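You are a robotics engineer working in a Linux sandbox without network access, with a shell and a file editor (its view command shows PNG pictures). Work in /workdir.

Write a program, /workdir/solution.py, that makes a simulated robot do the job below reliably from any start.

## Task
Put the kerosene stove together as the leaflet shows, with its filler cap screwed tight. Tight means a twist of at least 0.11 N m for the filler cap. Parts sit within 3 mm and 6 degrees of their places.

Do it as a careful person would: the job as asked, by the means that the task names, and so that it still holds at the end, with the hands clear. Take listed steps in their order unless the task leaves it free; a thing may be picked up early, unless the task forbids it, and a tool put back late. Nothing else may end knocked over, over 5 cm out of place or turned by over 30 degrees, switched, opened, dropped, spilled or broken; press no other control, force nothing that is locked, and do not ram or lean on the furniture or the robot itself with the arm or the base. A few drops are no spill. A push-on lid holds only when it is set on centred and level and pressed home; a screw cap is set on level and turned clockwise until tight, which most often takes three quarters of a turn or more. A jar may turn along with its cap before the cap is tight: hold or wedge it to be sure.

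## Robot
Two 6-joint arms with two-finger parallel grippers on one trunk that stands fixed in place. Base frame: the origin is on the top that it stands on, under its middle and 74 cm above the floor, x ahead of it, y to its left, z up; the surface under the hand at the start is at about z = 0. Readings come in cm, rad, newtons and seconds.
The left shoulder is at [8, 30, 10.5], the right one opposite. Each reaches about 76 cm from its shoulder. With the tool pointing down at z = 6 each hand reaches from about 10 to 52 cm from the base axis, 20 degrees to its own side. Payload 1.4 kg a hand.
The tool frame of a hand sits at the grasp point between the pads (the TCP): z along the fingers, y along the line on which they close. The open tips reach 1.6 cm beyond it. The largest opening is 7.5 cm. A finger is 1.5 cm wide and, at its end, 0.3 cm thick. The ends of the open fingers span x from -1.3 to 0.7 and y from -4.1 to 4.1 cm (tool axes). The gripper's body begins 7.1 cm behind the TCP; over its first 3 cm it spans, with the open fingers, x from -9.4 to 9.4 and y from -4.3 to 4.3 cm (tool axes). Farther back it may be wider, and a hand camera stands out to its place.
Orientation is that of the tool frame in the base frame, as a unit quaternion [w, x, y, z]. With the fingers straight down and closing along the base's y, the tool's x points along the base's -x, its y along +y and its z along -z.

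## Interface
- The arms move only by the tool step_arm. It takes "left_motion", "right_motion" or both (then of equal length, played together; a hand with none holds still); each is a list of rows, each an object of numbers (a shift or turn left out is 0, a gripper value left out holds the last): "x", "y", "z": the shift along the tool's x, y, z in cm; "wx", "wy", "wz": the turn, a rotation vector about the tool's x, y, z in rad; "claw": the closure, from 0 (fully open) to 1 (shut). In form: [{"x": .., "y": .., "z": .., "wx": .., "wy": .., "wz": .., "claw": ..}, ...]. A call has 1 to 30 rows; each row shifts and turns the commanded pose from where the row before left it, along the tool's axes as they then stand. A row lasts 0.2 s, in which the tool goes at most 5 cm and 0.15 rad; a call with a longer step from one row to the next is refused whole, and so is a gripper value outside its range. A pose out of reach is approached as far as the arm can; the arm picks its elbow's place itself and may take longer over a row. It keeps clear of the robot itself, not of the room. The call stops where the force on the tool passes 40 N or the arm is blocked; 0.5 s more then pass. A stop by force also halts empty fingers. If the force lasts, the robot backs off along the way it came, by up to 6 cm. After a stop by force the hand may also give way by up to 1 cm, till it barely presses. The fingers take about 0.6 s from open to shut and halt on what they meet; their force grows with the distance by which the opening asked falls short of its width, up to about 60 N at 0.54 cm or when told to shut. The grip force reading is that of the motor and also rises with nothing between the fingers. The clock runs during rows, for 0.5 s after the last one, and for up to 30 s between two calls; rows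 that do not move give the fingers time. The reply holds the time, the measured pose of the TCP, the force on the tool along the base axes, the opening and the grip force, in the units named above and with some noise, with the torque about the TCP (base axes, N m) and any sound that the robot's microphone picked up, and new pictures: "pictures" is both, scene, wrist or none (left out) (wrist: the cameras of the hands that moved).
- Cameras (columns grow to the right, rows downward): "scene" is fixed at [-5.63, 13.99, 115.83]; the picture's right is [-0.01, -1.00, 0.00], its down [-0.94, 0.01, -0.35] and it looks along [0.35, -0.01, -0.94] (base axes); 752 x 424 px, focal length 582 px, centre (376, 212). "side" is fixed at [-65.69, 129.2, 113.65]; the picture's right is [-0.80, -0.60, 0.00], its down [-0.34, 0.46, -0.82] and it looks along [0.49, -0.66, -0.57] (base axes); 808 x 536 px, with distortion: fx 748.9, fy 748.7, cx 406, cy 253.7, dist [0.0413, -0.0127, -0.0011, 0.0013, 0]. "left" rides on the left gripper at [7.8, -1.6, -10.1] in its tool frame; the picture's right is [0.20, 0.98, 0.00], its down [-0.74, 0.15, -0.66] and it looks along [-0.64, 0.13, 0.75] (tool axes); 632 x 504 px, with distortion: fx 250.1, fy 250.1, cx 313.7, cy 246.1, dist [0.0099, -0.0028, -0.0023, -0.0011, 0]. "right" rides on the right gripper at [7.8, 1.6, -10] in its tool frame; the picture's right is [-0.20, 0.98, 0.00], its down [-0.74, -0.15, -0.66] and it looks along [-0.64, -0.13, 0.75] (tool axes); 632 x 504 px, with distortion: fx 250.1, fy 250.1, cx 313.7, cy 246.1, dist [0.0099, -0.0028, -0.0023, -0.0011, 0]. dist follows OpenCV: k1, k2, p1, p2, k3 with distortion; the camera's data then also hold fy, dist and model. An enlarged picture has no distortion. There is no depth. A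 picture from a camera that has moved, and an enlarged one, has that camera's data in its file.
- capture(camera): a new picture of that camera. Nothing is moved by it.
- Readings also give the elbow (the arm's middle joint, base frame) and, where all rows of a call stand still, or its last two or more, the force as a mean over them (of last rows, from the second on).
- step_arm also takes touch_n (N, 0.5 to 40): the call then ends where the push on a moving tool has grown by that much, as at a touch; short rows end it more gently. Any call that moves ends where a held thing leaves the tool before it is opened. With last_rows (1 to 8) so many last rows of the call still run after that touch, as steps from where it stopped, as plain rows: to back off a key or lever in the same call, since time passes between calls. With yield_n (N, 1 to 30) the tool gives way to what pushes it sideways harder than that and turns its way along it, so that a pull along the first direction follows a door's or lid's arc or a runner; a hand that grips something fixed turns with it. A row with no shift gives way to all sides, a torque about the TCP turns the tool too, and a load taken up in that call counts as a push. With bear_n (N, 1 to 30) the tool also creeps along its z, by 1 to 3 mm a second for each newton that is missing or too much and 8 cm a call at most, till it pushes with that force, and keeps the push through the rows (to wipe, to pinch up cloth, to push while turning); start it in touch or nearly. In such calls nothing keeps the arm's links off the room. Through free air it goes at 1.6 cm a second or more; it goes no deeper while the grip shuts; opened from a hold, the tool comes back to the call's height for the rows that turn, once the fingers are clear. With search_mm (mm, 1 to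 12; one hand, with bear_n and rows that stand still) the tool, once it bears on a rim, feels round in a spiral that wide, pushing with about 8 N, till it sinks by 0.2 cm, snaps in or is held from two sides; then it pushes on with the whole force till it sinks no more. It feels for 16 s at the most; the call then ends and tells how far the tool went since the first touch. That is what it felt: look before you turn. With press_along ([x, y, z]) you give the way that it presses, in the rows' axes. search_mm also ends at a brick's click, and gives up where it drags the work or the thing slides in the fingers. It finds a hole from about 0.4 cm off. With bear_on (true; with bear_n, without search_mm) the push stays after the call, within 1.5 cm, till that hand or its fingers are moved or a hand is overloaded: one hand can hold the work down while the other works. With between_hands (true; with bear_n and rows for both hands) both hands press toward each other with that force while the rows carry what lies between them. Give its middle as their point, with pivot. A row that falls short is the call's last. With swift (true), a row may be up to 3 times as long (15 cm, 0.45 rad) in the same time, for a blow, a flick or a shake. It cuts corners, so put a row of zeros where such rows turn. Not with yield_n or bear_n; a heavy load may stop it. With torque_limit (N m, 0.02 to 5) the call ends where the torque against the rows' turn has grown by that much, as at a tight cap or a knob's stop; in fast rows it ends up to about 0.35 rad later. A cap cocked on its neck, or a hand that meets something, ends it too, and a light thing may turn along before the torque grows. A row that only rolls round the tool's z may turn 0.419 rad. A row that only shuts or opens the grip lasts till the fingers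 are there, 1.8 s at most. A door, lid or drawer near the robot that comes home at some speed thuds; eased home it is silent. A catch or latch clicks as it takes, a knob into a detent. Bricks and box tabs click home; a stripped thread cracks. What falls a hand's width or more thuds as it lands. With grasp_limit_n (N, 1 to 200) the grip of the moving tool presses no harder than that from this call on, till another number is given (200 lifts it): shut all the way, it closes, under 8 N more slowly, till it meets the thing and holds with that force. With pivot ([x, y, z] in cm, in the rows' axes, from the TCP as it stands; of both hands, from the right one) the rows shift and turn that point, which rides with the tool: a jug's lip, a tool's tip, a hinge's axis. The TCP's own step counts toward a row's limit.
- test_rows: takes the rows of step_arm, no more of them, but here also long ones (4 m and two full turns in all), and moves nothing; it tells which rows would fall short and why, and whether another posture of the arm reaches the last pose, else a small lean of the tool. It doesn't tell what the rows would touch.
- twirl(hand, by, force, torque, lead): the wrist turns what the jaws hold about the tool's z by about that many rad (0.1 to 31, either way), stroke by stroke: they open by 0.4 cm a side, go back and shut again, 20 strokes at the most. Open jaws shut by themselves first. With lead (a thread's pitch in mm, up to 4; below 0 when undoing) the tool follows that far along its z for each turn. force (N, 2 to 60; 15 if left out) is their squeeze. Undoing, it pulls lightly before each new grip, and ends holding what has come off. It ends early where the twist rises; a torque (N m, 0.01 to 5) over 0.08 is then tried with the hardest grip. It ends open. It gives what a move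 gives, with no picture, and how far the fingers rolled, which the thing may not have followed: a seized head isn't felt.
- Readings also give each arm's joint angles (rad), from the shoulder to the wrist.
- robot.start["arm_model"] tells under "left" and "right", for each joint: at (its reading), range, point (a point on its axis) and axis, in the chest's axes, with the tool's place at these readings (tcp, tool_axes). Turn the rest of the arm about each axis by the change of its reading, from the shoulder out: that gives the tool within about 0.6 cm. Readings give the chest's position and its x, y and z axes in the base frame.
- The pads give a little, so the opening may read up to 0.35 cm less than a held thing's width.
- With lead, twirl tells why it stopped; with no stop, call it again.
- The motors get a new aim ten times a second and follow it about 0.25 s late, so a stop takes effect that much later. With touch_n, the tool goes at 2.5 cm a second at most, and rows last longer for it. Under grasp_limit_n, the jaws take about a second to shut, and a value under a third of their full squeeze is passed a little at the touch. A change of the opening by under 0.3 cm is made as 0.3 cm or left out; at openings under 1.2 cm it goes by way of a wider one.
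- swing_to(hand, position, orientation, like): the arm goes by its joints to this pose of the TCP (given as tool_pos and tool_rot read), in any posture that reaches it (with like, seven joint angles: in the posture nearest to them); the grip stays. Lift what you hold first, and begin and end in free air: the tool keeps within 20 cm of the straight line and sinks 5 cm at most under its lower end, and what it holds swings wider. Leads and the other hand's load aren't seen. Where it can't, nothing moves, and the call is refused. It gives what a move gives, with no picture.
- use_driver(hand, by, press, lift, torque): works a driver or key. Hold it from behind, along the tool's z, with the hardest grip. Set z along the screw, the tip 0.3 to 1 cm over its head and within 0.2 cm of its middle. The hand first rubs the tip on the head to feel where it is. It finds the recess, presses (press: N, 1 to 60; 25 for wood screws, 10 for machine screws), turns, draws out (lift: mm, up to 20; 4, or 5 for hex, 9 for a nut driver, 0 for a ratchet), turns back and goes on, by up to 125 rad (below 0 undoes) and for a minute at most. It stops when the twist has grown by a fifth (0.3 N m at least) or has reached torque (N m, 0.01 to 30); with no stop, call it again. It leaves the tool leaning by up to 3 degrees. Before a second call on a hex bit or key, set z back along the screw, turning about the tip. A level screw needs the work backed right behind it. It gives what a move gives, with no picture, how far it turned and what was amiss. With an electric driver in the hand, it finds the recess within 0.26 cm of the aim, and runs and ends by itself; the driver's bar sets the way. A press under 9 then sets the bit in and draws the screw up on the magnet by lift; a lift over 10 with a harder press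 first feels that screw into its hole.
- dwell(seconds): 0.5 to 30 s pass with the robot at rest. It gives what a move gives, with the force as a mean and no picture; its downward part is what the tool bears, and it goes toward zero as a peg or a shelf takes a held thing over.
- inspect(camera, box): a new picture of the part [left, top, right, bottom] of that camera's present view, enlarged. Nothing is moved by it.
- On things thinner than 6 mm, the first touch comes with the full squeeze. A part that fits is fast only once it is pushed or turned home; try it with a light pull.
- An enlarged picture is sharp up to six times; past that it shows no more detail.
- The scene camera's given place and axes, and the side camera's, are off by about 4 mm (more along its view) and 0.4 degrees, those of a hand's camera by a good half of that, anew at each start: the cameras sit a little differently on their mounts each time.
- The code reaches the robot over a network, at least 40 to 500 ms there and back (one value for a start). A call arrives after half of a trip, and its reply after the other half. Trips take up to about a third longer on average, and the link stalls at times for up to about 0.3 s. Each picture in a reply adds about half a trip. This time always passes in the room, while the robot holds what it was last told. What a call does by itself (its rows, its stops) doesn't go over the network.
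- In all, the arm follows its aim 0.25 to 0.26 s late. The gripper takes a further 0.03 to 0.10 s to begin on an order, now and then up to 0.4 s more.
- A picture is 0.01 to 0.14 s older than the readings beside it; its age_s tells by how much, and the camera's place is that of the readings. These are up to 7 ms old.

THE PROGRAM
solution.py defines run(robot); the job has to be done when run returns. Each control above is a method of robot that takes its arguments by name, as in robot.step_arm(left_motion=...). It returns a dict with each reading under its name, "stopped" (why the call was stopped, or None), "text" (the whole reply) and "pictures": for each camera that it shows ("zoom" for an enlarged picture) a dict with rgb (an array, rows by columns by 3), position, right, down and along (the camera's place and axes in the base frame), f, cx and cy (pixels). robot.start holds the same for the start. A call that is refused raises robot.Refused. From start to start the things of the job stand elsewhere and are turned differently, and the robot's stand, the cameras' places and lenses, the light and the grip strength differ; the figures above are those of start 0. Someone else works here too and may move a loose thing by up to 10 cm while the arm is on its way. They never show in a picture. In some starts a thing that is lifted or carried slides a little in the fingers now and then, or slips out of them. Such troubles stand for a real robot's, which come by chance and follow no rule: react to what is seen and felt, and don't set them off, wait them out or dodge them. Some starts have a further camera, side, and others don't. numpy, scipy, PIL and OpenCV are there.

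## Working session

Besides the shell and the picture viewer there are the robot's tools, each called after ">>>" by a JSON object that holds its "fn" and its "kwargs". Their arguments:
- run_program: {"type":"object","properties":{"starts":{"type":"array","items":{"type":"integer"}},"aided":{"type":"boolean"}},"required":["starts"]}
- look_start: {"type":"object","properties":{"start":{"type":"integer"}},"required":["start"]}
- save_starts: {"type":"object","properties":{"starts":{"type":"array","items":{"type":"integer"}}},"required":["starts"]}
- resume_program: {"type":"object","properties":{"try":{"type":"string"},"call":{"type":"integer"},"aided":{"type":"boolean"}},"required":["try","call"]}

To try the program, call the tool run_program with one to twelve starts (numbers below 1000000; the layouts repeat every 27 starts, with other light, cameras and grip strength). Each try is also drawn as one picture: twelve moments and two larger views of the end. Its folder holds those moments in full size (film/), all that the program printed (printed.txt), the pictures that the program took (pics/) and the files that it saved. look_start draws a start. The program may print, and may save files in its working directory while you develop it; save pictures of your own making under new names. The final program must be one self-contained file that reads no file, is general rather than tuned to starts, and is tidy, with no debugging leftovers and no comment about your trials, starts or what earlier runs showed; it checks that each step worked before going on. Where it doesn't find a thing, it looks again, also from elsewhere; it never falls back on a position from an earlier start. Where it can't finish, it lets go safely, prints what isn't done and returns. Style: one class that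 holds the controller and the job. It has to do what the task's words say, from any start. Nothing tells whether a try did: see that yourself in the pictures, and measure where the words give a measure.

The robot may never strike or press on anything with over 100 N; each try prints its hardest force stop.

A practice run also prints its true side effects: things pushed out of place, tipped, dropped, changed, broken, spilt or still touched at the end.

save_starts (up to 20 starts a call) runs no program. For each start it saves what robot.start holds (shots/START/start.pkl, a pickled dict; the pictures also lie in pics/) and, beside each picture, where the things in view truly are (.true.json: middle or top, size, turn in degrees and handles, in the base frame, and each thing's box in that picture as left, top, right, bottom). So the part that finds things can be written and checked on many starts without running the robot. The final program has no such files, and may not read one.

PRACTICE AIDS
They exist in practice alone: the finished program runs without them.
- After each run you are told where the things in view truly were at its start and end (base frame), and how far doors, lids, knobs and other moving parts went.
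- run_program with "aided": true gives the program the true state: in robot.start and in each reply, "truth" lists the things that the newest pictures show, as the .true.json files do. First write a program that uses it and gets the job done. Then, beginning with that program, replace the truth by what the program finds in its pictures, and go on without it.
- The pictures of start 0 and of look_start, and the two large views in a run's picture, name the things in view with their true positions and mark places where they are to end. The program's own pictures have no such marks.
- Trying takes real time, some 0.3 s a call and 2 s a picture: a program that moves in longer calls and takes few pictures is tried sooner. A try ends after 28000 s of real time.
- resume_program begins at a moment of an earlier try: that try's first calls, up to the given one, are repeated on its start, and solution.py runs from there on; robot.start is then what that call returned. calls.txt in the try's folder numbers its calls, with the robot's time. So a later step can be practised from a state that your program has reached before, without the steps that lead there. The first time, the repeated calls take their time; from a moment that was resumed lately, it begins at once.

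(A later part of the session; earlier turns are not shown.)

```bash
cd /workdir; cat w/src/b_est.py
```

```text
# How each kind is sought: the levels of its outline, the angle over which that repeats, the room it needs.
SOUGHT = {"tank": ((6.07, 8.7), 0, 10), "plate": ((2.1, 0.5), 0, 8), "drum": ((7.8,), 0, 6.5),
          "wide sleeve": ((9.8,), 0, 4.5), "narrow sleeve": ((11.4,), 0, 2.2), "spreader": ((1.3,), 0, 2.5),
          "wick rack": ((2.4, 7.04), np.pi, 3), "leg rack": ((3.4, 14.27), np.pi, 2), "cap": ((1.46,), 0, 1),
          "support": ((3.3,), np.pi, 0.8)}
ON_TABLE = (0.002, 0.002, 0.03, 0.4, 0.4, 0.02)
MODEL_NOISE = np.diag([0.002] * 3 + [0.015] * 3) ** 2
TILTS = (-0.15, 0.05, 0.2, 0.35, 0.5, 0.65, 0.85)
ARM_DRIFT = np.array([0.0015, 0.0015, 0.0015, 0.0025, 0.0025, 0.003])


def make_grips(kind, tips, width, opening, offsets=(0.0,), yaws=range(0, 360, 15), tilts=TILTS, cost=0.0):
    """Ways to take a standing thing: the fingertips' height, the width held and the opening before.

    The fingers close on a line at an offset from the thing's axis.  Each grip can be had at several yaws.
    """
    wall, yaws, balls, grips = width < 1, np.radians(yaws), hand_balls(opening), []
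    for offset, tilt in product(offsets, tilts):
        pad = shift(0, offset, tips + 0.9 * np.cos(tilt) + 0.7 * abs(np.sin(tilt)))
        pose = pad @ turn(1, np.pi - tilt) @ shift(0.5 * wall, 0, -0.7)
        gaps = np.array([(distance_to(SHAPES[kind], apply(turn(2, yaw) @ pose, balls[:, :3])) - balls[:, 3]).min() for yaw in yaws])
        if gaps.max() > 0.1:
            grips.append(Record(pose=pose, yaws=yaws, width=width, opening=opening, wall=wall, tilt=tilt,
                                cost=np.where(gaps > 0.1, cost + abs(tilt - 0.2), np.inf)))
    return grips


GRIPS = {
    "cap": make_grips("cap", 0.3, 3.1, 5.0, tilts=(0, 0.15, 0.3, 0.45, 0.6)),
    "wick tube": make_grips("wick tube", 3.9, 1.2, 2.6),
    "drum": make_grips("drum", 5.8, 0.3, 2.4, (7.66, -7.66)),
    "wide sleeve": make_grips("wide sleeve", 8.0, 0.3, 2.2, (5.78, -5.78)),
    "narrow sleeve": make_grips("narrow sleeve", 9.4, 5.64, 7.4)
    + make_grips("narrow sleeve", 9.9, 0.3, 2.0, (2.67, -2.67), cost=2),
    "spreader": make_grips("spreader", 1.6, 1.58, 3.4),
    "leg": make_grips("leg", 10.6, 1.4, 3.0) + make_grips("leg", 7.5, 1.4, 3.0),
    "plate": make_grips("plate", 0.15, 5.95, 7.5, (9.52, -9.52)),
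    "support": make_grips("support", 1.5, 1.12, 3.0, yaws=(0, 180))
    + make_grips("support", 1.9, 4.3, 6.0, yaws=(90, 270), cost=1.5),
}
# The turns after which a thing that is not round fits its place again.
SYMMETRY = {"plate": 2 * np.pi / 3, "support": np.pi}


class Trouble(Exception):
    """A step that did not work."""


class StoveBuilder:
    """Finds the parts, plans the grips and carries out the leaflet's steps."""

    def __init__(self, robot):
        self.robot = robot
        self.reply = robot.start
        self.state, self.spread = np.zeros(0), np.zeros((0, 0))
        self.things = []
        self.table = None
        self.scene = self.new_thing("camera", None, camera_pose(robot.start["pictures"]["scene"]),
                                    (0.007, 0.007, 0.007, 0.4, 0.4, 0.9))
        self.trunk = self.new_thing("trunk", None, np.eye(4), np.zeros(6))
        self.arms = [self.new_arm(side) for side in SHOULDER]
        self.leaflet, self.tank, self.plate, self.drum, self.wide, self.narrow, self.spreader, self.cap = (
            self.new_thing(kind) for kind in
            ("leaflet", "tank", "plate", "drum", "wide sleeve", "narrow sleeve", "spreader", "cap"))
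        self.wick_rack, self.leg_rack = self.new_thing("wick rack"), self.new_thing("leg rack")
        self.wicks = [self.new_thing("wick tube", self.wick_rack, shift(*at, RACK_FLOOR), (0.02, 0.02, 0, 0.04, 0.04, 0.02))
                      for at in WICK_RACK_HOLES]
        self.legs = [self.new_thing("leg", self.leg_rack, shift(*at, RACK_FLOOR), (0.015, 0.015, 0, 0.04, 0.04, 0.02))
                     for at in LEG_RACK_HOLES]
        self.supports = [self.new_thing("support") for _ in SLOTS]
        self.wall = self.new_thing("wall", self.leaflet, np.eye(4))
        self.steps = self.leaflet_steps()

    # ------------------------------------------------------------ what is where

    def new_block(self, doubts):
        """Adds unknowns with these standard deviations to the filter."""
        block_ = slice(len(self.state), len(self.state) + len(doubts))
        self.state = np.pad(self.state, (0, len(doubts)))
        self.spread = np.pad(self.spread, (0, len(doubts)))
        self.spread[block_, block_] = np.diag(np.square(doubts))
        return block_

    def new_thing(self, kind, parent=None, base=None, doubts=np.zeros(6)):
        thing = Record(kind=kind, shape=SHAPES.get(kind), parent=parent, base=base, block=self.new_block(doubts),
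                       arm=None, seat=None, number=len(self.things))
        self.things.append(thing)
        return thing

    def new_arm(self, side):
        """An arm's unknowns: its joints' offsets, sag and play, the place of its foot and that of its camera."""
        joints = read_joints(self.reply, side)
        arm = Record(side=side, stand=shift(*SHOULDER[side]), joints=joints, command=joints, play=np.zeros(6),
                     bias=np.zeros(6), lag=JOINT_LAG, way=joints[None], in_step=False, calibrated=False,
                     opening=self.reply[side + "_grip_width"], held=None, grip=None,
                     errors=self.new_block([0.015] * 3 + [0.045] * 3 + [0.005, 0.007, 0.012] + [0.0015] * 3),
                     drift=self.new_block(ARM_DRIFT))
        self.state[arm.errors][6:] = 0.001, 0.008, 0.008, 0.003, 0.001, 0.001
        arm.foot = self.new_thing("foot", None, arm.stand, (0.006, 0.008, 0.001, 2, 2, 2))
        arm.hand = self.new_thing("hand", arm.foot, np.eye(4))
        arm.hand.arm = arm
        arm.body = self.new_thing("arm", None, np.eye(4))
        arm.body.shape = arm_shape(arm.stand, joints)
        mount = inverse(read_tool(self.reply, side)) @ camera_pose(self.reply["pictures"][side])
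        arm.camera = self.new_thing("camera", arm.hand, mount, (0.003, 0.003, 0.003, 0.15, 0.15, 0.3))
        self.measure(arm.hand, tool_pose(arm.stand, joints), (1, 1, 1, 0.25, 0.25, 0.25))
        return arm

    def measure(self, thing, pose, doubts):
        """Takes in that a thing is at a pose, within doubts in the thing's axes."""
        now, slopes = self.frame(thing)
        slopes = adjoint(inverse(now)) @ slopes
        gain = np.linalg.solve(slopes @ self.spread @ slopes.T + np.diag(np.square(doubts)), slopes @ self.spread).T
        self.state += gain @ to_step(inverse(now) @ pose)
        self.spread -= gain @ slopes @ self.spread

    def put(self, thing, parent, base, doubts=np.zeros(6)):
        """Starts a thing's estimate anew, at a pose in the axes of its parent."""
        thing.parent, thing.base = parent, base
        self.state[thing.block] = self.spread[thing.block] = self.spread[:, thing.block] = 0
        self.spread[thing.block, thing.block] = self.doubt(thing, doubts)

    def doubt(self, thing, doubts):
        """Covariance of a thing's pose from doubts in its own axes or, if it is held, in the tool's."""
        carry = adjoint(inverse(thing.base)) if thing.parent is not None and thing.parent.arm else np.eye(6)
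        return carry @ np.diag(np.square(doubts)) @ carry.T

    def loosen(self, thing, doubts):
        self.spread[thing.block, thing.block] += self.doubt(thing, doubts)

    def joint_errors(self, arm, joints, play):
        """Matrix that gives, from the filter's state, what the true joints differ from their readings."""
        errors = np.zeros((6, len(self.state)))
        errors[:, arm.drift] = np.eye(6)
        errors[:, arm.errors] = np.c_[np.eye(6), np.eye(6)[:, 1:4] * gravity_load(joints),
                                      np.diag(play)[:, [0, 4, 5]]]
        return errors

    def true_joints(self, arm):
        return arm.joints + self.joint_errors(arm, arm.joints, arm.play) @ self.state

    def frame(self, thing):
        """A thing's pose, and the small step in base axes that each unknown gives it."""
        if thing is None:
            return np.eye(4), np.zeros((6, len(self.state)))
        pose, slopes = self.frame(thing.parent)
        if thing.arm:
            arm, joints = thing.arm, self.true_joints(thing.arm)
            return tool_pose(pose, joints), slopes + joint_screws(pose, joints) @ self.joint_errors(arm, arm.joints, arm.play)
        pose = pose @ thing.base @ to_pose(self.state[thing.block])
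        slopes[:, thing.block] += adjoint(pose)
        return pose, slopes

    def pose(self, thing, within=None):
        """A thing's pose in base axes or in those of another thing."""
        if within is not None:
            return inverse(self.pose(within)) @ self.pose(thing)
        if thing is None:
            return np.eye(4)
        if thing.arm:
            return tool_pose(self.pose(thing.parent), self.true_joints(thing.arm))
        return self.pose(thing.parent) @ thing.base @ to_pose(self.state[thing.block])

    def known(self, thing):
        return thing is None or (thing.base is not None and self.known(thing.parent))

    def solid_things(self):
        return [thing for thing in self.things if thing.shape and self.known(thing)]

    def family(self, thing):
        """The thing and all that stands in it."""
        return [thing] + [member for child in self.things if child.parent is thing for member in self.family(child)]

    def relative(self, view, thing):
        """A thing's pose in a view's camera axes, and how the unknowns move it in its own axes."""
        (camera, camera_slopes), (pose, slopes) = self.frame(view.camera), self.frame(thing)
        return inverse(camera) @ pose, adjoint(inverse(pose)) @ (slopes - camera_slopes)

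    def edges_in_view(self, view, thing, whole=False):
        """Edge points of a thing or of its whole family that nothing hides, in the thing's axes.

        Also gives their share of the points that the thing does not hide itself.
        """
        camera, own = self.pose(view.camera), inverse(self.pose(thing))
        eye, points, tangents = camera[:3, 3], [], []
        for member in self.family(thing) if whole else [thing]:
            pose = self.pose(member)
            on_edge, along = outline(member.shape, apply(inverse(pose), eye))
            points.append(apply(pose, on_edge))
            tangents.append(along @ pose[:3, :3].T)
        points, tangents = np.vstack(points), np.vstack(tangents)
        ahead = apply(inverse(camera), points)
        facing = ~hidden_by(thing.shape, apply(own, points), apply(own, eye))
        keep = facing & in_picture(view, project(view, ahead)) & (ahead[:, 2] > 2)
        for other in self.solid_things():
            if keep.any() and other is not thing and not (other.kind == "arm" and view.camera is not self.scene):
                local = inverse(self.pose(other))
                keep[keep] = ~hidden_by(other.shape, apply(local, points[keep]), apply(local, eye))
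        return apply(own, points[keep]), tangents[keep] @ own[:3, :3].T, keep.sum() / max(facing.sum(), 1)

    def match(self, view, thing, whole=False, extra=np.zeros(6)):
        """Fits a thing to a view without changing the estimate; extra is further doubt about its pose."""
        points, tangents, shown = self.edges_in_view(view, thing, whole)
        if len(points) < 12:
            return Record(share=0.0, surprise=0.0, shown=0.0)
        pose, slopes = self.relative(view, thing)
        spread = slopes @ self.spread @ slopes.T + MODEL_NOISE + self.doubt(thing, extra)
        fit = match_outline(view, pose, spread, points, tangents)
        fit.pose, fit.extra, fit.shown = pose @ to_pose(fit.step), extra, shown
        return fit

    def accept(self, view, thing, fit):
        """Takes a fit into the filter."""
        self.loosen(thing, fit.extra)
        before = self.state.copy()
        for _ in range(3):
            pose, slopes = self.relative(view, thing)
            spread = slopes @ self.spread @ slopes.T + MODEL_NOISE
            step = to_step(inverse(pose) @ fit.pose) + slopes @ (self.state - before)
            self.state = before + self.spread @ slopes.T @ np.linalg.solve(spread, step)
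        gain = self.spread @ slopes.T
        self.spread = self.spread - gain @ np.linalg.solve(np.eye(6) + fit.information @ spread, fit.information) @ gain.T
        self.spread = (self.spread + self.spread.T) / 2

    def see(self, view, thing, least=0.45, shown=0.0, **options):
        """Whether the thing shows where it is expected; if so, the estimate is improved."""
        fit = self.match(view, thing, **options)
        good = fit.share > least and fit.surprise < 40 and fit.shown > shown
        if fit.shown > shown: self.note("  see", thing.kind, good, f"share {fit.share:.2f} shown {fit.shown:.2f} sur {fit.surprise:.0f}", fit.step * 10)
        if good:
            self.accept(view, thing, fit)
        return good

    def note(self, *words):
        print(f"[{self.robot.n if hasattr(type(self.robot), '_put') else ''}]", *[np.round(w, 2) if isinstance(w, (np.ndarray, float)) else w for w in words], flush=True)

    def hand_view(self, arm, point=None, zoom=2.0):
        """A picture from a hand's camera; enlarged around a point in base axes, if one is given."""
        if point is None:
            picture = self.robot.capture(camera=arm.side)["pictures"][arm.side]
        else:
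            whole = make_view(self.robot.start["pictures"][arm.side], arm.camera)
            size = np.array(whole.rgb.shape[1::-1])
            middle = project(whole, apply(inverse(self.pose(arm.camera)), point))
            low = np.clip(middle - size / zoom / 2, 0, size - size / zoom).astype(int)
            box = [*low.tolist(), *(low + size / zoom).astype(int).tolist()]
            picture = self.robot.inspect(camera=arm.side, box=box)["pictures"]["zoom"]
        view = make_view(picture, arm.camera)
        view.blocked = finger_mask(view, self.pose(arm.hand, arm.camera), arm.opening)
        return view

    def see_fingers(self, view, arm):
        """The fingers' outline tells how the camera sits on the hand."""
        shape = finger_shape(arm.opening)
        pose, slopes = self.relative(view, arm.hand)
        fit = match_outline(view, pose, slopes @ self.spread @ slopes.T + MODEL_NOISE, shape.points, shape.tangents)
        self.note("fingers", fit.share, fit.surprise, fit.step * 10)
        if fit.share > 0.6:
            fit.pose, fit.extra, fit.information = pose @ to_pose(fit.step), np.zeros(6), 0.2 * fit.information
            self.accept(view, arm.hand, fit)

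    def unsure(self, view, thing):
        """How far off a thing may be, as seen from a camera."""
        slopes = self.relative(view, thing)[1][3:]
        return np.sqrt(np.trace(slopes @ self.spread @ slopes.T))

    def see_around(self, view, unsure=0.15):
        """Improves the estimates of the things on the table near the camera that are not known well; gives those seen."""
        eye = self.pose(view.camera)[:3, 3]
        standing = [thing for thing in self.solid_things() if thing.kind in SOUGHT and thing.parent is None]
        return [thing for thing in sorted(standing, key=lambda one: -one.shape.radius)
                if length(self.pose(thing)[:3, 3] - eye) < 42 + thing.shape.radius and self.unsure(view, thing) > unsure
                and self.see(view, thing, 0.55, shown=0.2 if thing is self.tank else 0.5, whole=True)]

    # ------------------------------------------------------------ finding things

    def scene_view(self):
        """The scene camera's picture, pieced together from enlarged parts."""
        picture = self.robot.capture(camera="scene")["pictures"]["scene"]
        height, width = picture["rgb"].shape[:2]
        view = make_view(picture, self.scene)
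        view.rgb, view.dist = np.zeros((3 * height, 3 * width, 3), np.uint8), None
        view.focal, view.centre = 3 * view.focal, 3 * view.centre + 1
        for column, row in product(range(3), repeat=2):
            left, top = int(column * 0.33 * width), int(row * 0.33 * height)
            box = [left, top, left + int(0.34 * width), top + int(0.34 * height)]
            tile = make_view(self.robot.inspect(camera="scene", box=box)["pictures"]["zoom"], self.scene)
            scale = view.focal / tile.focal
            cv2.warpAffine(tile.rgb, np.c_[np.diag(scale), view.centre - scale * tile.centre], view.rgb.shape[1::-1],
                           view.rgb, cv2.INTER_LINEAR, cv2.BORDER_TRANSPARENT)
        return view

    def learn_table(self, view):
        """Notes the colour and extent of the table, and where the leaflet stands."""
        rgb = edge_map(view, self.pose(view.camera), 0)[1].astype(np.float32) + 4
        middle = rgb[np.ix_(abs(MAP_Y) < 40, abs(MAP_X - 30) < 25)].reshape(-1, 3)
        tint = np.log(cv2.blur(rgb, (3, 3)) / np.median(middle[middle[:, 0] > middle[:, 1]], 0))
        wooden = (tint.max(-1) - tint.min(-1) < 0.28) & (tint.mean(-1) > -1)
        wooden = cv2.morphologyEx(wooden.astype(np.uint8), cv2.MORPH_OPEN, np.ones((7, 7), np.uint8))
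        _, labels, sizes, _ = cv2.connectedComponentsWithStats(wooden)
        largest = np.argwhere(labels == 1 + sizes[1:, cv2.CC_STAT_AREA].argmax())[:, ::-1]
        self.table = np.zeros_like(wooden)
        cv2.fillConvexPoly(self.table, cv2.boxPoints(cv2.minAreaRect(largest.astype(np.int32))).astype(np.int32), 1)
        self.find_leaflet(view, np.clip(tint[..., 2], 0, 0.7) * (tint[..., 0] > -0.25) * self.table)

    def find_leaflet(self, view, paper):
        """The leaflet's foot is a straight border between paper and wood, with wood at both ends."""
        coarse = cv2.resize(paper, None, fx=0.5, fy=0.5, interpolation=cv2.INTER_AREA)
        found = []
        for yaw in np.radians(np.arange(-90, 90, 3)):
            kernel = np.zeros((113, 113), np.float32)
            for weight, x0, x1, y0, y1 in ((3, 0.3, 2.5, -20.7, 20.7), (-2, -2.5, -0.3, -20.7, 20.7),
                                           (-1, 0, 2, 21.5, 25), (-1, 0, 2, -25, -21.5)):
                spots = apply(turn(2, yaw), [(x0, y0, 0), (x1, y0, 0), (x1, y1, 0), (x0, y1, 0)])[:, :2] / MAP_STEP / 2 + 56
                strip = cv2.fillConvexPoly(np.zeros_like(kernel), np.round(spots * 8).astype(np.int32), 1, shift=3)
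                kernel += weight * strip / strip.sum()
            merit = cv2.filter2D(coarse, -1, kernel, borderType=cv2.BORDER_CONSTANT)
            row, column = np.unravel_index(merit.argmax(), merit.shape)
            found.append((merit.max(), planar(MAP_X[2 * column], MAP_Y[2 * row], yaw)))
        poses = [pose for _, pose in sorted(found, key=lambda one: -one[0])[:8]]
        self.choose(view, self.leaflet, poses, (0, 0, 0.02, 0.5, 0.8, 0), 0)

    def free_room(self, ignored=()):
        """Map of the distance from each place well within the table to the nearest known thing."""
        free = np.ones_like(self.table)
        for other in self.solid_things():
            if other not in ignored and other.kind != "arm" and other.parent is None:
                for piece in other.shape.pieces:
                    paint(free, apply(self.pose(other), piece), 0)
        within = cv2.distanceTransform(self.table, cv2.DIST_L2, 3) * MAP_STEP > 4
        return cv2.distanceTransform(free, cv2.DIST_L2, 3) * MAP_STEP * within

    def proposals(self, view, thing):
        """Likely poses of a thing that stands on the table."""
        levels, period, room = SOUGHT[thing.kind]
        self.put(thing, None, np.eye(4))
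        members = [(member.shape, self.pose(member)) for member in self.family(thing)]
        thing.base = None
        points = np.vstack([apply(pose, shape.points) for shape, pose in members])
        tangents = np.vstack([shape.tangents @ pose[:3, :3].T for shape, pose in members])
        layers = []
        for level in levels:
            chosen = np.flatnonzero((abs(points[:, 2] - level) < 0.06) & (abs(tangents[:, 2]) < 0.1))
            chosen = chosen[::len(chosen) // 80 + 1]
            if len(chosen):
                field, rgb = edge_map(view, self.pose(view.camera), level)
                layers.append((field, points[chosen], tangents[chosen]))
        best, yaws = np.zeros((2,) + self.table.shape, np.float32)
        for yaw in np.arange(0, period or 0.001, 0.45 / thing.shape.radius):
            merit = sum(level_merit(*layer, yaw) for layer in layers) / len(layers)
            yaws[merit > best] = yaw
            best = np.maximum(best, merit)
        if thing.kind == "support":
            red = cv2.blur(rgb[..., 0].astype(np.float32), (3, 3)) + 1
            best *= 1 - red / cv2.morphologyEx(red, cv2.MORPH_CLOSE, np.ones((17, 17), np.uint8))
        return peaks(best * (self.free_room() > room), yaws, 12)

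    def best_turn(self, view, thing, pose):
        """The turn of a round thing at which its holes and sockets lie on edges."""
        seen = inverse(self.pose(view.camera)) @ pose
        shape = thing.shape
        low = np.maximum(project(view, apply(seen, shape.hull)).min(0) - 10, 0).astype(int)
        high = (project(view, apply(seen, shape.hull)).max(0) + 10).astype(int)
        field = cv2.GaussianBlur(edge_field(*gradients(view.rgb[low[1]:high[1], low[0]:high[0]])), (0, 0), 1)

        def merit(yaw):
            pixels, normals, _ = edge_geometry(view, seen @ turn(2, yaw), shape.points[::2], shape.tangents[::2])
            return (pick_pixels(field, (pixels - low)[None])[0] * doubled(normals)).sum()

        return pose @ turn(2, max(np.radians(np.arange(-180, 180, 1.5)), key=merit))

    def choose(self, view, thing, poses, doubts, least):
        """Takes the one of these poses that fits the view best, if it fits well enough."""
        best = Record(share=-1.0)
        for pose in poses:
            self.put(thing, None, pose, doubts)
            fit = self.match(view, thing, whole=True)
            fit.base, fit.share = pose, fit.share * min(1, 2.5 * fit.shown)
            best = max(best, fit, key=lambda one: one.share)
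            if best.share > 0.75 or (best.share > 0.5 and best.share > 2 * fit.share):
                break
        if best.share <= least:
            thing.base = None
            return False
        self.put(thing, None, best.base, doubts)
        self.accept(view, thing, best)
        return True

    def find(self, view, thing):
        """Seeks a thing anywhere on the table."""
        poses = self.proposals(view, thing)
        if thing in (self.tank, self.plate):
            poses = (self.best_turn(view, thing, pose) for pose in poses[:3])
        return self.choose(view, thing, poses, ON_TABLE, 0.33 if thing.shape.radius > 5 else 0.5)
```

```bash
cd /workdir; cat w/src/c_motion.py w/src/d_plan.py
```

```text
    # ------------------------------------------------------------ moving

    def order(self, control, **arguments):
        """Calls a control that moves the robot and takes in the readings."""
        self.reply = getattr(self.robot, control)(**arguments)
        for arm in self.arms:
            joints = np.round(read_joints(self.reply, arm.side) / ENCODER_STEP) * ENCODER_STEP
            steps = np.diff(np.vstack([arm.joints, arm.way + joints - arm.way[-1]]), axis=0)
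            for step in steps:
                arm.play = np.clip(arm.play - step / JOINT_PLAY, -1, 1)
            travel = abs(steps).sum(0)
            kept = np.exp(-travel - 0.3 * travel.max())
            self.state[arm.drift] *= kept
            self.spread[arm.drift] *= kept[:, None]
            self.spread[:, arm.drift] *= kept
            self.spread[arm.drift, arm.drift] += np.diag(ARM_DRIFT ** 2 * (1 - kept ** 2) + (travel > 0) * ENCODER_STEP ** 2 / 12)
            arm.joints, arm.way, arm.opening = joints, joints[None], self.reply[arm.side + "_grip_width"]
            arm.body.shape = arm_shape(arm.stand, joints)
        return self.reply

    def swing(self, arm, joints):
        """Goes to a posture by an absolute order, after which the commanded pose is known."""
        pose = tool_pose(arm.stand, joints)
        self.order("swing_to", hand=arm.side, position=pose[:3, 3].tolist(),
                   orientation=np.roll(Rotation.from_matrix(pose[:3, :3]).as_quat(), 1).tolist())
        arm.command, arm.in_step = joints, not self.reply["stopped"]

    def move(self, arm, stretches, pace=0.85, opening=None, free=True, **options):
        """Follows lists of postures, given as joint readings, and slows down at the end of each list.

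        Each command leads its joint by what friction holds it back.  Moves in free air improve that lead.
        """
        way = arm.joints[None]
        for postures in stretches:
            way = np.vstack([way, paced(arm.stand, np.vstack([way[-1], postures]), pace)[1:]])
        steps = np.diff(way, axis=0)
        lead = np.clip(arm.command - arm.joints - arm.bias, -1.2 * arm.lag, 1.2 * arm.lag)
        rows = []
        for step, joints in zip(steps, way[1:]):
            lead = lead + np.minimum(abs(step) / 0.001, 1) * (np.sign(step) * arm.lag - lead)
            rows += rows_between(tool_pose(arm.stand, arm.command), tool_pose(arm.stand, joints + arm.bias + lead))
            arm.command = joints + arm.bias + lead
        if opening is not None:
            rows[0]["claw"] = 1 - opening / FULL_OPENING
        parts = np.array_split(rows, (len(rows) + 29) // 30)
        for part, stretch in zip(parts, np.array_split(np.vstack([way, way[-1]]), len(parts))):
            arm.way = stretch
            if self.order("step_arm", **{arm.side + "_motion": list(part)}, **options)["stopped"]:
                arm.command, arm.in_step = arm.joints, False
                raise Trouble(f"the {arm.side} arm stopped: {self.reply['stopped']}")
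        miss = way[-1] - arm.joints
        if free and abs(miss).max() > 0.06:
            raise Trouble(f"the {arm.side} arm fell short")
        if free:
            miss = np.clip(miss, -0.012, 0.012) * (abs(steps).sum(0) > 0.003)
            arm.bias = np.clip(arm.bias + 0.4 * miss, -0.015, 0.015)
            arm.lag = np.clip(arm.lag + 0.2 * miss * np.sign(lead), 0.4 * JOINT_LAG, 2 * JOINT_LAG)

    def unfold(self, arm):
        """From the starting posture up, back and aside, clear of the scene camera's view."""
        tucked = np.r_[arm.joints[0], TUCKED[1:]]
        self.move(arm, [[arm.joints + (0, -0.3, -0.1, 0, 0, 0), tucked, np.r_[PARKED[arm.side][0], TUCKED[1:]]]], free=False)
        self.swing(arm, PARKED[arm.side])

    def posture(self, arm, tools):
        """The true joint angles for true tool poses."""
        return solve_joints(self.pose(arm.foot), tools)

    def readings_for(self, arm, postures):
        """The joint readings at which the arm, going by these true postures, has them."""
        play, last, readings = arm.play, self.true_joints(arm), []
        for joints in postures:
            play = np.where(abs(joints - last) > 2e-4, np.sign(last - joints), play)
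            readings.append(joints - self.joint_errors(arm, joints - self.state[arm.errors][:6], play) @ self.state)
            last = joints
        return np.clip(readings, JOINT_LOW + 0.02, JOINT_HIGH - 0.02)

    def travel(self, arm, goal, opening=None):
        """Goes to a true posture by a free way, and meanwhile sets the opening."""
        if np.isnan(goal).any():
            raise Trouble(f"a place is out of the {arm.side} arm's reach")
        stops = self.route(arm, goal, max(arm.opening, opening or 0))
        self.move(arm, self.readings_for(arm, stops)[:, None], opening=opening)

    def park(self, arm):
        if not self.is_parked(arm):
            self.travel(arm, PARKED[arm.side] + self.state[arm.errors][:6])

    def glide(self, arm, goals, pace=0.4, **options):
        """Takes the hand along straight lines to these true poses."""
        start, postures = self.pose(arm.hand), []
        for goal in goals:
            step = to_step(inverse(start) @ goal)
            count = int(length(step[3:]) + 10 * length(step[:3])) + 1
            postures += [self.posture(arm, start @ to_pose(step * (k + 1) / count)) for k in range(count)]
            start = goal
        if np.isnan(postures).any():
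            raise Trouble(f"a place is out of the {arm.side} arm's reach")
        self.move(arm, [self.readings_for(arm, postures)], pace, **options)

    def miss(self, thing, goal):
        """The turn and shift, in base axes, that would bring a thing to a goal pose."""
        pose = self.pose(thing)
        return np.r_[to_step(goal @ inverse(pose))[:3], goal[:3, 3] - pose[:3, 3]]

    def nudge(self, arm, thing, goal, slack, **options):
        """A small move of the hand or what it holds.  A joint that moves stops a little amiss, so few are used."""
        joints = self.true_joints(arm)
        slopes = adjoint(shift(*-self.pose(thing)[:3, 3])) @ joint_screws(self.pose(arm.foot), joints) / np.array(slack)[:, None]
        wanted = self.miss(thing, goal) / slack
        best = np.inf, None
        for used in list(product((0, 1), repeat=6))[1:]:
            part = slopes * used
            change = np.linalg.solve(part.T @ part + np.eye(6) * 300, part.T @ wanted)
            cost = ((wanted - part @ change) ** 2).sum() + ((part * JOINT_SCATTER) ** 2).sum() + 300 * change @ change
            best = min(best, (cost, change), key=lambda one: one[0])
        self.move(arm, [self.readings_for(arm, [joints + best[1]])], 0.3, **options)

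    def settle(self, arm, thing, goal, slack):
        """Nudges the hand or what it holds until it is at a goal pose within the slack."""
        for _ in range(5):
            self.note("  miss", self.miss(thing, goal) * 10)
            if abs(self.miss(thing, goal) / slack).max() < 1:
                return
            self.nudge(arm, thing, goal, slack)

    def set_fingers(self, arm, opening, **options):
        self.order("step_arm", **{arm.side + "_motion": [{"claw": 1 - opening / FULL_OPENING}]}, **options)

    # ------------------------------------------------------------ planning

    def clearance(self, balls, ignored=()):
        """For each row of balls, how far it keeps from the table and from the things on it; 3 at most."""
        flat = balls.reshape(-1, 4)
        gaps = np.minimum(flat[:, 2] - flat[:, 3] + 0.2, 3)
        for thing in self.solid_things():
            if thing not in ignored:
                pose = self.pose(thing)
                hull = apply(pose, thing.shape.hull)
                near = np.flatnonzero(flat[:, 2] - flat[:, 3] < hull[:, 2].max() + 3)
                for axis in (0, 1):
                    beyond = abs(flat[near, axis] - (hull[:, axis].max() + hull[:, axis].min()) / 2) - flat[near, 3]
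                    near = near[beyond < np.ptp(hull[:, axis]) / 2 + 3]
                if len(near):
                    distance = distance_to(thing.shape, apply(inverse(pose), flat[near, :3]))
                    gaps[near] = np.minimum(gaps[near], distance - flat[near, 3])
        return gaps.reshape(balls.shape[:-1]).min(-1)

    def free_height(self, thing, pose):
        """How far a thing has to be lifted from a pose to be clear of all around it and free to go sideways."""
        ignored, balls = self.family(thing) + [arm.body for arm in self.arms], shape_balls(thing.shape, 2.0)
        aside = np.array([np.eye(4)] + [shift(*polar(far, k * np.pi / 2)) for far in (1.7, 3.4) for k in range(4)])
        for height in np.arange(1.5, 16, 1.0):
            gaps = self.clearance(moved_balls(aside @ shift(z=height) @ pose, balls), ignored)
            if gaps[0] > 1.25 and gaps[1:].reshape(2, 4).min(0).max() > 0.9:
                break
        return height

    def strain(self, arm, tools, heights, opening, ignored=()):
        """How awkward each tool pose is, also when raised by these heights; infinite where it cannot be had."""
        joints = np.array([self.posture(arm, shift(z=height) @ tools) for height in heights])
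        room = joint_room(joints - self.state[arm.errors][:6]).min(0)
        fit = np.flatnonzero(room > (0.06 if arm.calibrated else 0.1))
        costs = np.full(len(tools), np.inf)
        if len(fit):
            joints = joints[:, fit]
            reach = wrist_reach(joints).min(0)
            gap = self.clearance(arm_balls(self.pose(arm.foot), joints, hand_balls(opening)),
                                 [*ignored] + [other.body for other in self.arms]).min(0)
            cost = (0.04 / room[fit] + 0.6 * joints[0, :, 4] ** 2 + 0.3 / (joints[0, :, 2] - 0.3)
                    + 4 / np.maximum(reach - 4, 1) + 0.02 * reach + 2.5 * np.exp(-np.maximum(gap, 0) / 0.3))
            costs[fit] = np.where((gap > 0.08) & (reach > 7), cost, np.inf)
        return costs

    def blindness(self, arm, tools, point, ignored):
        """For each tool pose, whether something hides a point from the hand's camera."""
        eyes = apply(tools, self.pose(arm.camera, arm.hand)[None, :3, 3])[:, 0]
        hidden = np.zeros(len(tools), bool)
        for thing in self.solid_things():
            if thing not in ignored and thing.kind != "arm" and length(self.pose(thing)[:2, 3] - point[:2]) < 25:
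                local = inverse(self.pose(thing))
                hidden |= hidden_by(thing.shape, apply(local, np.tile(point, (len(tools), 1))), apply(local, eyes))
        return hidden

    def taking(self, arm, thing, pose):
        """For each grip, the cost of taking a thing from a pose at each of the grip's yaws."""
        lift = self.free_height(thing, pose)
        return [self.strain(arm, pose @ turn(2, grip.yaws) @ grip.pose, (0, lift / 2, max(lift, self.rise(thing, grip))),
                            grip.opening, [thing]) + grip.cost for grip in GRIPS[thing.kind]]

    def setting(self, arm, thing, seat):
        """For each grip, the cost of setting a thing into a seat at each of the grip's yaws."""
        pose = self.pose(seat.parent) @ seat.pose
        lift = self.free_height(thing, pose)
        mouth = apply(pose, (0, 0, seat.depth + 0.3))
        costs = []
        for grip in GRIPS[thing.kind]:
            tools = pose @ turn(2, grip.yaws) @ grip.pose
            cost = self.strain(arm, tools, (0, lift / 2, max(lift, self.rise(thing, grip))), grip.width + 1.0, [thing])
            if thing.shape.radius < 2.5 and np.isfinite(cost).any():
                cost += 2 * self.blindness(arm, shift(z=seat.depth) @ tools, mouth, [thing])
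            if thing is self.cap:
                stroke = np.cumprod([np.isfinite(np.roll(cost, k)) for k in range(1, 9)], 0).sum(0)
                cost += np.where(stroke > 1, 8 / np.maximum(stroke, 1) + 2 * grip.tilt, np.inf)
            costs.append(cost)
        return costs

    def rise(self, thing, grip):
        """How far the hand has to be raised from a grip for the fingers to be well above the thing."""
        return thing.shape.height - grip.pose[2, 3] + 3.2

    def best_job(self, arm, thing, picks, seat, places):
        """The best grip for an arm to bring a thing to a seat, given the costs of taking and of setting."""
        best = Record(cost=np.inf)
        for grip, pick, place in zip(GRIPS[thing.kind], picks, places):
            turns = grip.yaws - grip.yaws[:, None]
            costs = pick[:, None] + place + 0.7 * self.is_parked(arm)
            if thing.kind in SYMMETRY:
                costs[np.cos(2 * np.pi * turns / SYMMETRY[thing.kind]) < 0.999] = np.inf
            i, j = np.unravel_index(costs.argmin(), costs.shape)
            if costs[i, j] < best.cost:
                best = Record(cost=costs[i, j], arm=arm, thing=thing, seat=seat, grip=grip,
                              hold=turn(2, grip.yaws[i]) @ grip.pose, target=seat.pose @ turn(2, turns[i, j]))
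        return best

    def spots(self, thing):
        """Seats on the free table where a thing can be put down for a new grip, the most promising first."""
        room = self.free_room(self.family(thing))[::10, ::10] - thing.shape.radius
        places = np.dstack(np.meshgrid(MAP_X[::10], MAP_Y[::10]))[room > 2]
        reaches = np.array([abs(length(places - arm.stand[:2, 3]) - 30) for arm in self.arms])
        awkward = 0.5 * reaches.max(0) + 0.5 * reaches.min(0) - np.minimum(room[room > 2], 7)
        for _ in range(min(len(places), 30)):
            place = places[awkward.argmin()]
            awkward += 8 * np.exp(-length(places - place) ** 2 / 40)
            for yaw in np.arange(0, SYMMETRY.get(thing.kind, 0.1) - 0.01, np.pi / 3):
                yield Record(parent=None, pose=planar(*place, yaw), depth=0.0)

    def plan(self, things, seats):
        """The easiest job that brings one of the things to one of the seats, or else to a spot on the way there."""
        def distance(arm, pose):
            return length(pose[:2, 3] - arm.stand[:2, 3])

        def cheapest(jobs):
            return min(jobs, key=lambda job: job.cost)

        picks = [(arm, thing, self.taking(arm, thing, self.pose(thing))) for arm in self.arms for thing in things]
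        places = [(arm, seat, self.setting(arm, things[0], seat)) for arm in self.arms for seat in seats]
        jobs = [Record(cost=np.inf)]
        for (arm, thing, pick), (other, seat, place) in product(picks, places):
            if arm is other:
                jobs.append(self.best_job(arm, thing, pick, seat, place))
                jobs[-1].cost += 0.06 * (distance(arm, self.pose(thing)) - min(distance(arm, self.pose(one)) for one in things))
                depths = [distance(arm, self.pose(one.parent) @ one.pose) for one in [seat] + seats]
                jobs[-1].cost += 0.15 * (max(depths) - depths[0]) * (len(seats) > 3)
        if np.isfinite(cheapest(jobs).cost):
            return cheapest(jobs)
        for count, spot in enumerate(self.spots(things[0])):
            there = {arm: self.taking(arm, things[0], spot.pose) for arm in self.arms}
            job = cheapest(self.best_job(arm, thing, pick, spot, there[arm]) for arm, thing, pick in picks)
            job.cost += cheapest(self.best_job(arm, things[0], there[arm], seat, place) for arm, seat, place in places).cost
            jobs.append(job)
            if count > 8 and np.isfinite(cheapest(jobs).cost):
                return cheapest(jobs)
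        raise Trouble(f"no way to take the {things[0].kind} to its place")

    def is_parked(self, arm):
        return abs(arm.joints - PARKED[arm.side]).max() < 0.1

    def route(self, arm, goal, opening):
        """Postures, as true joint angles, by which the arm gets to a goal posture without touching anything."""
        stand, start = self.pose(arm.foot), self.true_joints(arm)
        in_hand, ignored = [hand_balls(opening)], [arm.body]
        if arm.held:
            in_hand.append(moved_balls(self.pose(arm.held, arm.hand), shape_balls(arm.held.shape)))
            ignored.append(arm.held)
        in_hand = np.vstack(in_hand)

        ends = np.array([start, goal])
        end_gaps = self.clearance(arm_balls(stand, ends, in_hand), ignored)

        def is_clear(postures):
            away = length(tool_pose(stand, postures)[:, None, :3, 3] - tool_pose(stand, ends)[:, :3, 3])
            needed = np.minimum((end_gaps - 0.3 + 0.1 * away).min(1), 1.8)
            return (self.clearance(arm_balls(stand, postures, in_hand), ignored) > needed) & (wrist_reach(postures) > 5)

        random = np.random.default_rng(0)
        stops = [raised(stand, end, height) for end in ends for height in (2, 4, 7, 11, 15, 20, 26)]
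        stops += [np.r_[end[0], TUCKED[1:4], other[4:]] for end in ends for other in ends]
        stops += list(np.clip(start + random.random((80, 1)) * (goal - start) + random.normal(0, 0.3, (80, 6))
                              - (0, 0.3, 0.2, 0, 0, 0), JOINT_LOW + 0.12, JOINT_HIGH - 0.12))
        stops = np.vstack([ends, np.array(stops)[is_clear(np.array(stops))]])
        lengths = length((stops[:, None] - stops) * (1.5, 1.5, 1.5, 1, 1, 0.6)) + 0.2
        checked = set()
        for _ in range(250):
            following = dijkstra(lengths, indices=1, return_predecessors=True)[1]
            if following[0] < 0:
                break
            way = [0]
            while way[-1] != 1:
                way.append(following[way[-1]])
            for leg in sorted(set(zip(way, way[1:])) - checked):
                if not is_clear(densely(stops[list(leg)], 0.025)).all():
                    lengths[leg] = lengths[leg[::-1]] = np.inf
                    break
                checked.add(leg)
            else:
                return stops[way[1:]]
        raise Trouble(f"no free way for the {arm.side} arm")
```

```bash
cd /workdir; cat w/src/e_job.py; cat solution.py; cat w/px.py w/rp.py
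```

```text
    # ------------------------------------------------------------ handling parts

    def calibrate(self, arm):
        """Looks at the tank and at what stands around it from several sides to learn the arm's errors."""
        yaws = np.radians(np.arange(0, 360, 15))
        tools, costs = [], []
        for rank, landmark in enumerate((self.tank, self.plate, self.drum, self.wide, self.wick_rack)):
            if self.known(landmark) and landmark.parent is None:
                top = max(self.pose(member)[2, 3] + member.shape.height for member in self.family(landmark))
                for tilt, away in product((0.3, 0.5, 0.7, 0.9), (9, 14, 20)):
                    tools.append(shift(*self.pose(landmark)[:2, 3], top) @ turn(2, yaws) @ turn(1, np.pi - tilt) @ shift(1, 0, -away))
                    costs.append(self.strain(arm, tools[-1], (0, -4), FULL_OPENING) + 3 * np.sqrt(rank))
        postures, costs = self.posture(arm, np.vstack(tools)), np.hstack(costs)
        sightings = 0
        for opening in (6.0, 4.0, 2.0) * 3:
            goal = postures[costs.argmin()]
            costs += 5 * np.exp(-length(np.nan_to_num(postures - goal)) ** 2 / 0.8)
            self.travel(arm, goal, opening)
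            view = self.hand_view(arm)
            self.see_fingers(view, arm)
            sightings += bool(self.see_around(view, 0))
            if sightings == 3:
                arm.calibrated = True
                self.note("errors", self.state[arm.errors] * 100, self.state[arm.foot.block] * 10, self.state[arm.camera.block] * 10)
                return
        raise Trouble(f"the {arm.side} hand's camera does not see the things")

    def take(self, job):
        """Looks at a part from above, grips it and lifts it clear."""
        arm, thing, grip = job.arm, job.thing, job.grip
        above = shift(z=self.rise(thing, grip))
        self.travel(arm, self.posture(arm, above @ self.pose(thing) @ job.hold), grip.opening)
        view = self.hand_view(arm)
        self.see_around(view)
        if not self.see(view, thing, 0.35):
            raise Trouble(f"the {thing.kind} is not where it was")
        goal = self.pose(thing) @ job.hold
        self.glide(arm, [shift(z=self.rise(thing, grip) - 0.8) @ goal, goal])
        self.settle(arm, arm.hand, goal, (0.03, 0.03, 0.03, 0.1, 0.1, 0.12))
        lift = self.free_height(thing, self.pose(thing))
        astray = to_step(self.pose(thing, arm.hand) @ job.hold)
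        self.set_fingers(arm, 0)
        self.note("width", arm.opening, self.reply[arm.side + "_finger_force"], "astray", astray * 10)
        if abs(arm.opening - grip.width) > 0.5 or arm.opening < 0.05:
            raise Trouble(f"the fingers missed the {thing.kind}")
        self.put(thing, arm.hand, to_pose(astray * (0, 1, 0, 1, 0, 1)) @ inverse(job.hold),
                 (0.04, 0.02, 0.06, 0.1, 0.05, 0.08) if grip.wall else (0.008, 0.015, 0.015, 0.06, 0.02, 0.06))
        arm.held = thing
        self.glide(arm, [shift(z=lift + 0.5) @ self.pose(arm.hand)], free=False)
        self.note("lifted", lift, self.pose(thing)[2, 3], self.reply[arm.side + "_force"], self.reply[arm.side + "_wrist_torque"])

    def aim(self, job, zoom=False):
        """Looks at the held part and at what it goes into."""
        seat = self.pose(job.seat.parent) @ job.target
        view = self.hand_view(job.arm, apply(seat, (0, 0, job.seat.depth + 1.5)) if zoom else None)
        if not self.see(view, job.thing, 0.35) and not self.see(view, job.thing, 0.35, extra=(0.01, 0.12, 0.01, 0.4, 0.02, 0.4)):
            self.note("HELD NOT SEEN")
        if job.seat.parent is None:
            self.see_around(view)
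        elif not any([self.see(view, member, 0.45, shown=0.08) for member in self.family(self.tank)
                      if member.shape.radius > 2.5 or member.kind == "leg"]):
            self.note("PARENT NOT SEEN")

    def set_in(self, job):
        """Carries the held part over its seat, lines it up and lowers it in."""
        arm, thing, seat = job.arm, job.thing, job.seat

        def target(height):
            return shift(z=height) @ self.pose(seat.parent) @ job.target

        def tool(height):
            return target(height) @ self.pose(arm.hand, thing)

        lift = max(self.free_height(thing, target(0)), seat.depth + 1.5)
        self.travel(arm, self.posture(arm, tool(lift)))
        self.aim(job)
        self.glide(arm, [tool(lift - 0.5), tool(seat.depth + 0.5)])
        small = thing.shape.radius < 2.5
        fine = 0.05 if small and thing is not self.cap else 0.1
        slack = np.array([0.015, 0.015, {"plate": 0.008, "support": 0.015}.get(thing.kind, 0.3), fine, fine, 0.25])
        for attempt in range(3 if seat.parent else 0):
            self.aim(job, small)
            self.settle(arm, thing, target(seat.depth + 0.4), slack)
            deep = max(seat.depth - 0.8, -0.2)
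            self.nudge(arm, thing, target(deep), slack * (1.5, 1.5, 1, 1, 1, 0.6), free=False)
            self.note("dip", self.miss(thing, target(deep)) * 10, "F", self.reply[arm.side + "_force"])
            if thing is self.cap or self.miss(thing, target(seat.depth))[5] > 0.25:
                break
            self.glide(arm, [shift(z=0.5) @ self.pose(arm.hand)])
        if thing is not self.cap or not seat.parent:
            self.glide(arm, [tool(-0.3)], 0.3, free=False)
            self.note("down", self.miss(thing, target(0)) * 10, "F", self.reply[arm.side + "_force"])
        if thing.kind in ("leg", "support", "spreader", "plate") and seat.parent:
            down = -self.pose(arm.hand)[2, :3]
            self.order("step_arm", **{arm.side + "_motion": [{}] * 10}, bear_n=12, press_along=down.tolist())
            arm.command, arm.in_step = arm.joints, False
            self.note("pressed", self.miss(thing, target(0)) * 10, "F", self.reply[arm.side + "_force"], self.reply["text"].split("chest axes")[-1][50:])

    def let_go(self, job):
        arm, thing = job.arm, job.thing
        self.set_fingers(arm, min(job.grip.width + 1.0, FULL_OPENING))
        arm.held = None
        self.put(thing, job.seat.parent, job.target, (0.02, 0.02, 0.02, 0.05, 0.05, 0.2) if job.seat.parent else ON_TABLE)
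        self.glide(arm, [shift(z=self.rise(thing, job.grip)) @ self.pose(arm.hand)], free=False)
        if not arm.in_step:
            self.swing(arm, arm.joints)
        self.see(self.hand_view(arm), thing)
        self.note("seated", to_step(inverse(job.target) @ self.pose(thing, job.seat.parent)) * 10)

    def screw(self, job):
        """Turns the cap clockwise, stroke by stroke, until it resists."""
        arm, cap, grip = job.arm, self.cap, job.grip
        height = self.pose(cap, self.tank)[2, 3]

        def tool(yaw, rise=0.0):
            return self.pose(self.tank) @ shift(*FILLER, height + rise) @ turn(2, yaw) @ grip.pose

        across = self.pose(arm.hand, self.tank)[:2, 1]
        start = np.arctan2(-across[0], across[1])
        offsets = np.radians(np.arange(0, 181, 10))
        usable = [np.cumprod(np.isfinite(self.strain(arm, tool(start + sign * offsets), (0,), grip.width + 1.0, [cap]))).sum()
                  for sign in (-1, 1)]
        low = start - offsets[max(usable[0] - 1, 1)]
        high = min(start + offsets[max(usable[1] - 1, 0)], low + np.pi)
        self.note("stroke", np.degrees([low, start, high]))
        turned, stops = 0, 0
        while turned < 20:
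            for yaw in np.linspace(start, low, int((start - low) / 0.3) + 2)[1:]:
                try:
                    self.glide(arm, [tool(yaw, -0.2)], 0.5, free=False, torque_limit=0.25)
                except Trouble as trouble:
                    self.note("STOP", trouble)
                    stops += 1
                self.note("turn", turned + start - yaw, "miss", self.miss(arm.hand, tool(yaw)) * 10, "F", self.reply[arm.side + "_force"], "T", self.reply[arm.side + "_wrist_torque"], arm.opening)
                if stops > 1:
                    return
            turned += start - low
            self.set_fingers(arm, grip.width + 1.2)
            arm.held = None
            self.put(cap, self.tank, shift(*FILLER, height), (0.03, 0.03, 0, 0.04, 0.04, 0.2))
            start = high
            self.glide(arm, [tool(yaw) for yaw in np.linspace(low, high, 12)[1:]], 0.85)
            view = self.hand_view(arm)
            self.see(view, self.tank)
            self.see(view, cap)
            height = self.pose(cap, self.tank)[2, 3]
            self.note("cap", to_step(shift(*np.negative(FILLER)) @ self.pose(cap, self.tank)), to_step(self.pose(self.tank)))
            self.settle(arm, arm.hand, tool(high), (0.02, 0.02, 0.2, 0.08, 0.08, 0.12))
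            self.set_fingers(arm, 0)

    def survey(self):
        """Checks in the scene camera's picture that the loose things are where they were, and seeks the others."""
        view = self.scene_view()
        if self.table is None:
            self.learn_table(view)
        loose = [thing for thing in self.things if thing.kind in SOUGHT and (thing.parent is None or thing.base is None)]
        for thing in loose:
            if self.known(thing):
                fit = self.match(view, thing, whole=True)
                self.note("  check", thing.kind, fit.share, fit.shown, fit.surprise)
                if fit.shown > 0.3 and (fit.share < 0.33 or fit.surprise > 40):
                    thing.base = None
        for thing in loose:
            if not self.known(thing):
                self.find(view, thing)
                self.note("  find", thing.kind, self.known(thing) and to_step(self.pose(thing)))

    def mount(self, things, seats):
        """Brings one of the things into one of the seats, or to a spot on the way there."""
        job = self.job = self.plan(things, seats)
        self.note("=====", job.thing.kind, job.arm.side, job.cost, "tilt", job.grip.tilt, "w", job.grip.width, "t", self.reply["t"], "" if job.seat.parent else f"RELAY {job.target[:2, 3]}")
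        for arm in self.arms:
            if arm is not job.arm:
                self.park(arm)
        if not job.arm.calibrated:
            self.calibrate(job.arm)
            return
        self.take(job)
        self.set_in(job)
        if job.thing is self.cap and job.seat.parent:
            self.screw(job)
        self.let_go(job)
        if job.seat.parent:
            job.thing.seat = job.seat

    def recover(self):
        for arm in self.arms:
            if not self.is_parked(arm):
                self.hand_view(arm)
                self.set_fingers(arm, min(arm.opening + 1.5, FULL_OPENING))
                if arm.held:
                    arm.held.parent = arm.held.base = None
                arm.held = None
                try:
                    self.glide(arm, [shift(z=4) @ self.pose(arm.hand)], free=False)
                except Trouble as trouble:
                    self.note("RAISE", trouble)
                self.swing(arm, arm.joints)
                self.hand_view(arm)
                self.park(arm)
        self.survey()

    # ------------------------------------------------------------ the job

    def leaflet_steps(self):
        """The leaflet's steps: the parts of each, and the seats that they go into."""
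        def seat(parent, place, mouth, floor):
            return Record(parent=parent, pose=place @ shift(z=floor), depth=mouth - floor)

        middle = np.eye(4)
        return [([self.cap], [seat(self.tank, shift(*FILLER), NECK_TOP, CAP_SEAT)]),
                (self.wicks, [seat(self.tank, shift(*at), BURNER_TOP, WICK_SEAT) for at in WICK_HOLES]),
                ([self.drum], [seat(self.tank, middle, 9.41, BURNER_TOP)]),
                ([self.wide], [seat(self.tank, middle, 9.38, BURNER_TOP)]),
                ([self.narrow], [seat(self.tank, middle, 9.64, BURNER_TOP)]),
                ([self.spreader], [seat(self.narrow, middle, 11.4, 10.4)]),
                (self.legs, [seat(self.tank, shift(*at), SOCKET_TOP, LEG_SEAT) for at in SOCKETS]),
                ([self.plate], [seat(self.tank, middle, LEG_SEAT + 14.9, LEG_SEAT + 13.45)]),
                (self.supports, [seat(self.plate, slot, 1.26, 0.5) for slot in SLOTS])]

    def build(self):
        for arm in self.arms:
            self.unfold(arm)
        self.survey()
        for parts, seats in self.steps:
            troubles = 0
            while troubles < 3:
                things = [part for part in parts if self.known(part) and part.seat is None]
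                if not things or (parts is self.wicks and len(things) <= 5):
                    break
                try:
                    self.mount(things, [seat for seat in seats if all(part.seat is not seat for part in parts)])
                except Trouble as trouble:
                    print("TROUBLE", trouble)
                    troubles += 1
                    self.recover()
import sys,time,traceback; sys.path.insert(0,'/workdir/w')
from stove import *
from px import Proxy
np.set_printoptions(suppress=True,linewidth=200)
def run(robot):
    so=sys.stdout; sys.stdout=open('log.txt','w')
    import shutil; shutil.copy('/workdir/w/stove.py','stove_used.py')
    b=StoveBuilder(Proxy(robot))
    try: b.build()
    except Exception: traceback.print_exc(file=sys.stdout); so.write('EXCEPTION\n')
    finally: print('cpu',time.process_time()); sys.stdout.flush(); sys.stdout=so
"""Logging proxy and replay robot."""
import pickle,time,os,glob,numpy as np,cv2,json
def strip(r):
    r=dict(r); r.pop('text',None) if not r.get('stopped') and 'keep' not in r else None
    r['pictures']={c:{k:v for k,v in p.items() if k!='rgb'} for c,p in (r.get('pictures') or {}).items()}
    return r
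class Proxy:
    def __init__(s,robot):
        s._r=robot; s.start=robot.start; s.Refused=robot.Refused; s.n=0; s.f=open('calls.pkl','wb'); s._put('start',{},robot.start)
    def _put(s,name,k,r):
        q=strip(r)
        q['text']=r.get('text')
        odd=[l for l in (r.get('text') or '').split('\n') if not l.startswith(('t:','left_','right_','chest','left joints allow','right joints allow','stops so far')) and l.strip()]
        if odd and name not in('start','capture','inspect'): print(f'[{s.n}] TEXT',name,' | '.join(odd)[:400])
        pickle.dump((name,k,q),s.f); s.f.flush()
    def __getattr__(s,name):
        def f(**k):
            r=getattr(s._r,name)(**k); s.n+=1; s._put(name,k,r); return r
        return f
def calls(run):
    f=open(f'/workdir/runs/{run}/calls.pkl','rb'); L=[]
    while True:
        try: L.append(pickle.load(f))
        except EOFError: return L
_N={}
def picfile(run,n,c):
    if run not in _N:
        nums=sorted({int(os.path.basename(f).split('_')[0]) for f in glob.glob(f'/workdir/runs/{run}/pics/*.png')})
        _N[run]=dict(zip([i for i,x in enumerate(calls(run)) if x[2]['pictures']],nums))
    return f'/workdir/runs/{run}/pics/{_N[run][n]:03d}_{c}.png'
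def fill(run,n,r):
    r=dict(r); r['pictures']={c:dict(p,rgb=cv2.imread(picfile(run,n,c))[...,::-1].copy()) for c,p in r['pictures'].items()}
    return r
class End(BaseException): pass
class Replay:
    class Refused(Exception): pass
    def __init__(s,run,stop=None):
        s.run=run; s.L=calls(run); s.n=0; s.start=fill(run,0,s.L[0][2]); s.stop=stop
    def __getattr__(s,name):
        def f(**k):
            s.n+=1
            if s.n>=len(s.L) or s.n==s.stop or s.L[s.n][0]!=name: raise End(s.n,name)
            return fill(s.run,s.n,s.L[s.n][2])
        return f
"""replay a run through the current code; leaves b in the namespace"""
import sys,io,contextlib,traceback; sys.path.insert(0,'/workdir/w')
from dbg import *
def replay(run,stop=None,quiet=True,main=None):
    b=StoveBuilder(Replay(run,stop))
    out=io.StringIO()
    with contextlib.redirect_stdout(out if quiet else sys.stdout):
        try:
            if main: main(b)
            else: b.build()
        except (End,Trouble) as e: b.end=e; b.tb=sys.exc_info()[2]
    b.out=out.getvalue()
    return b
def frames(b):
    tb=b.tb; F={}
    while tb: F[tb.tb_frame.f_code.co_name]=tb.tb_frame.f_locals; tb=tb.tb_next
    return F
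```

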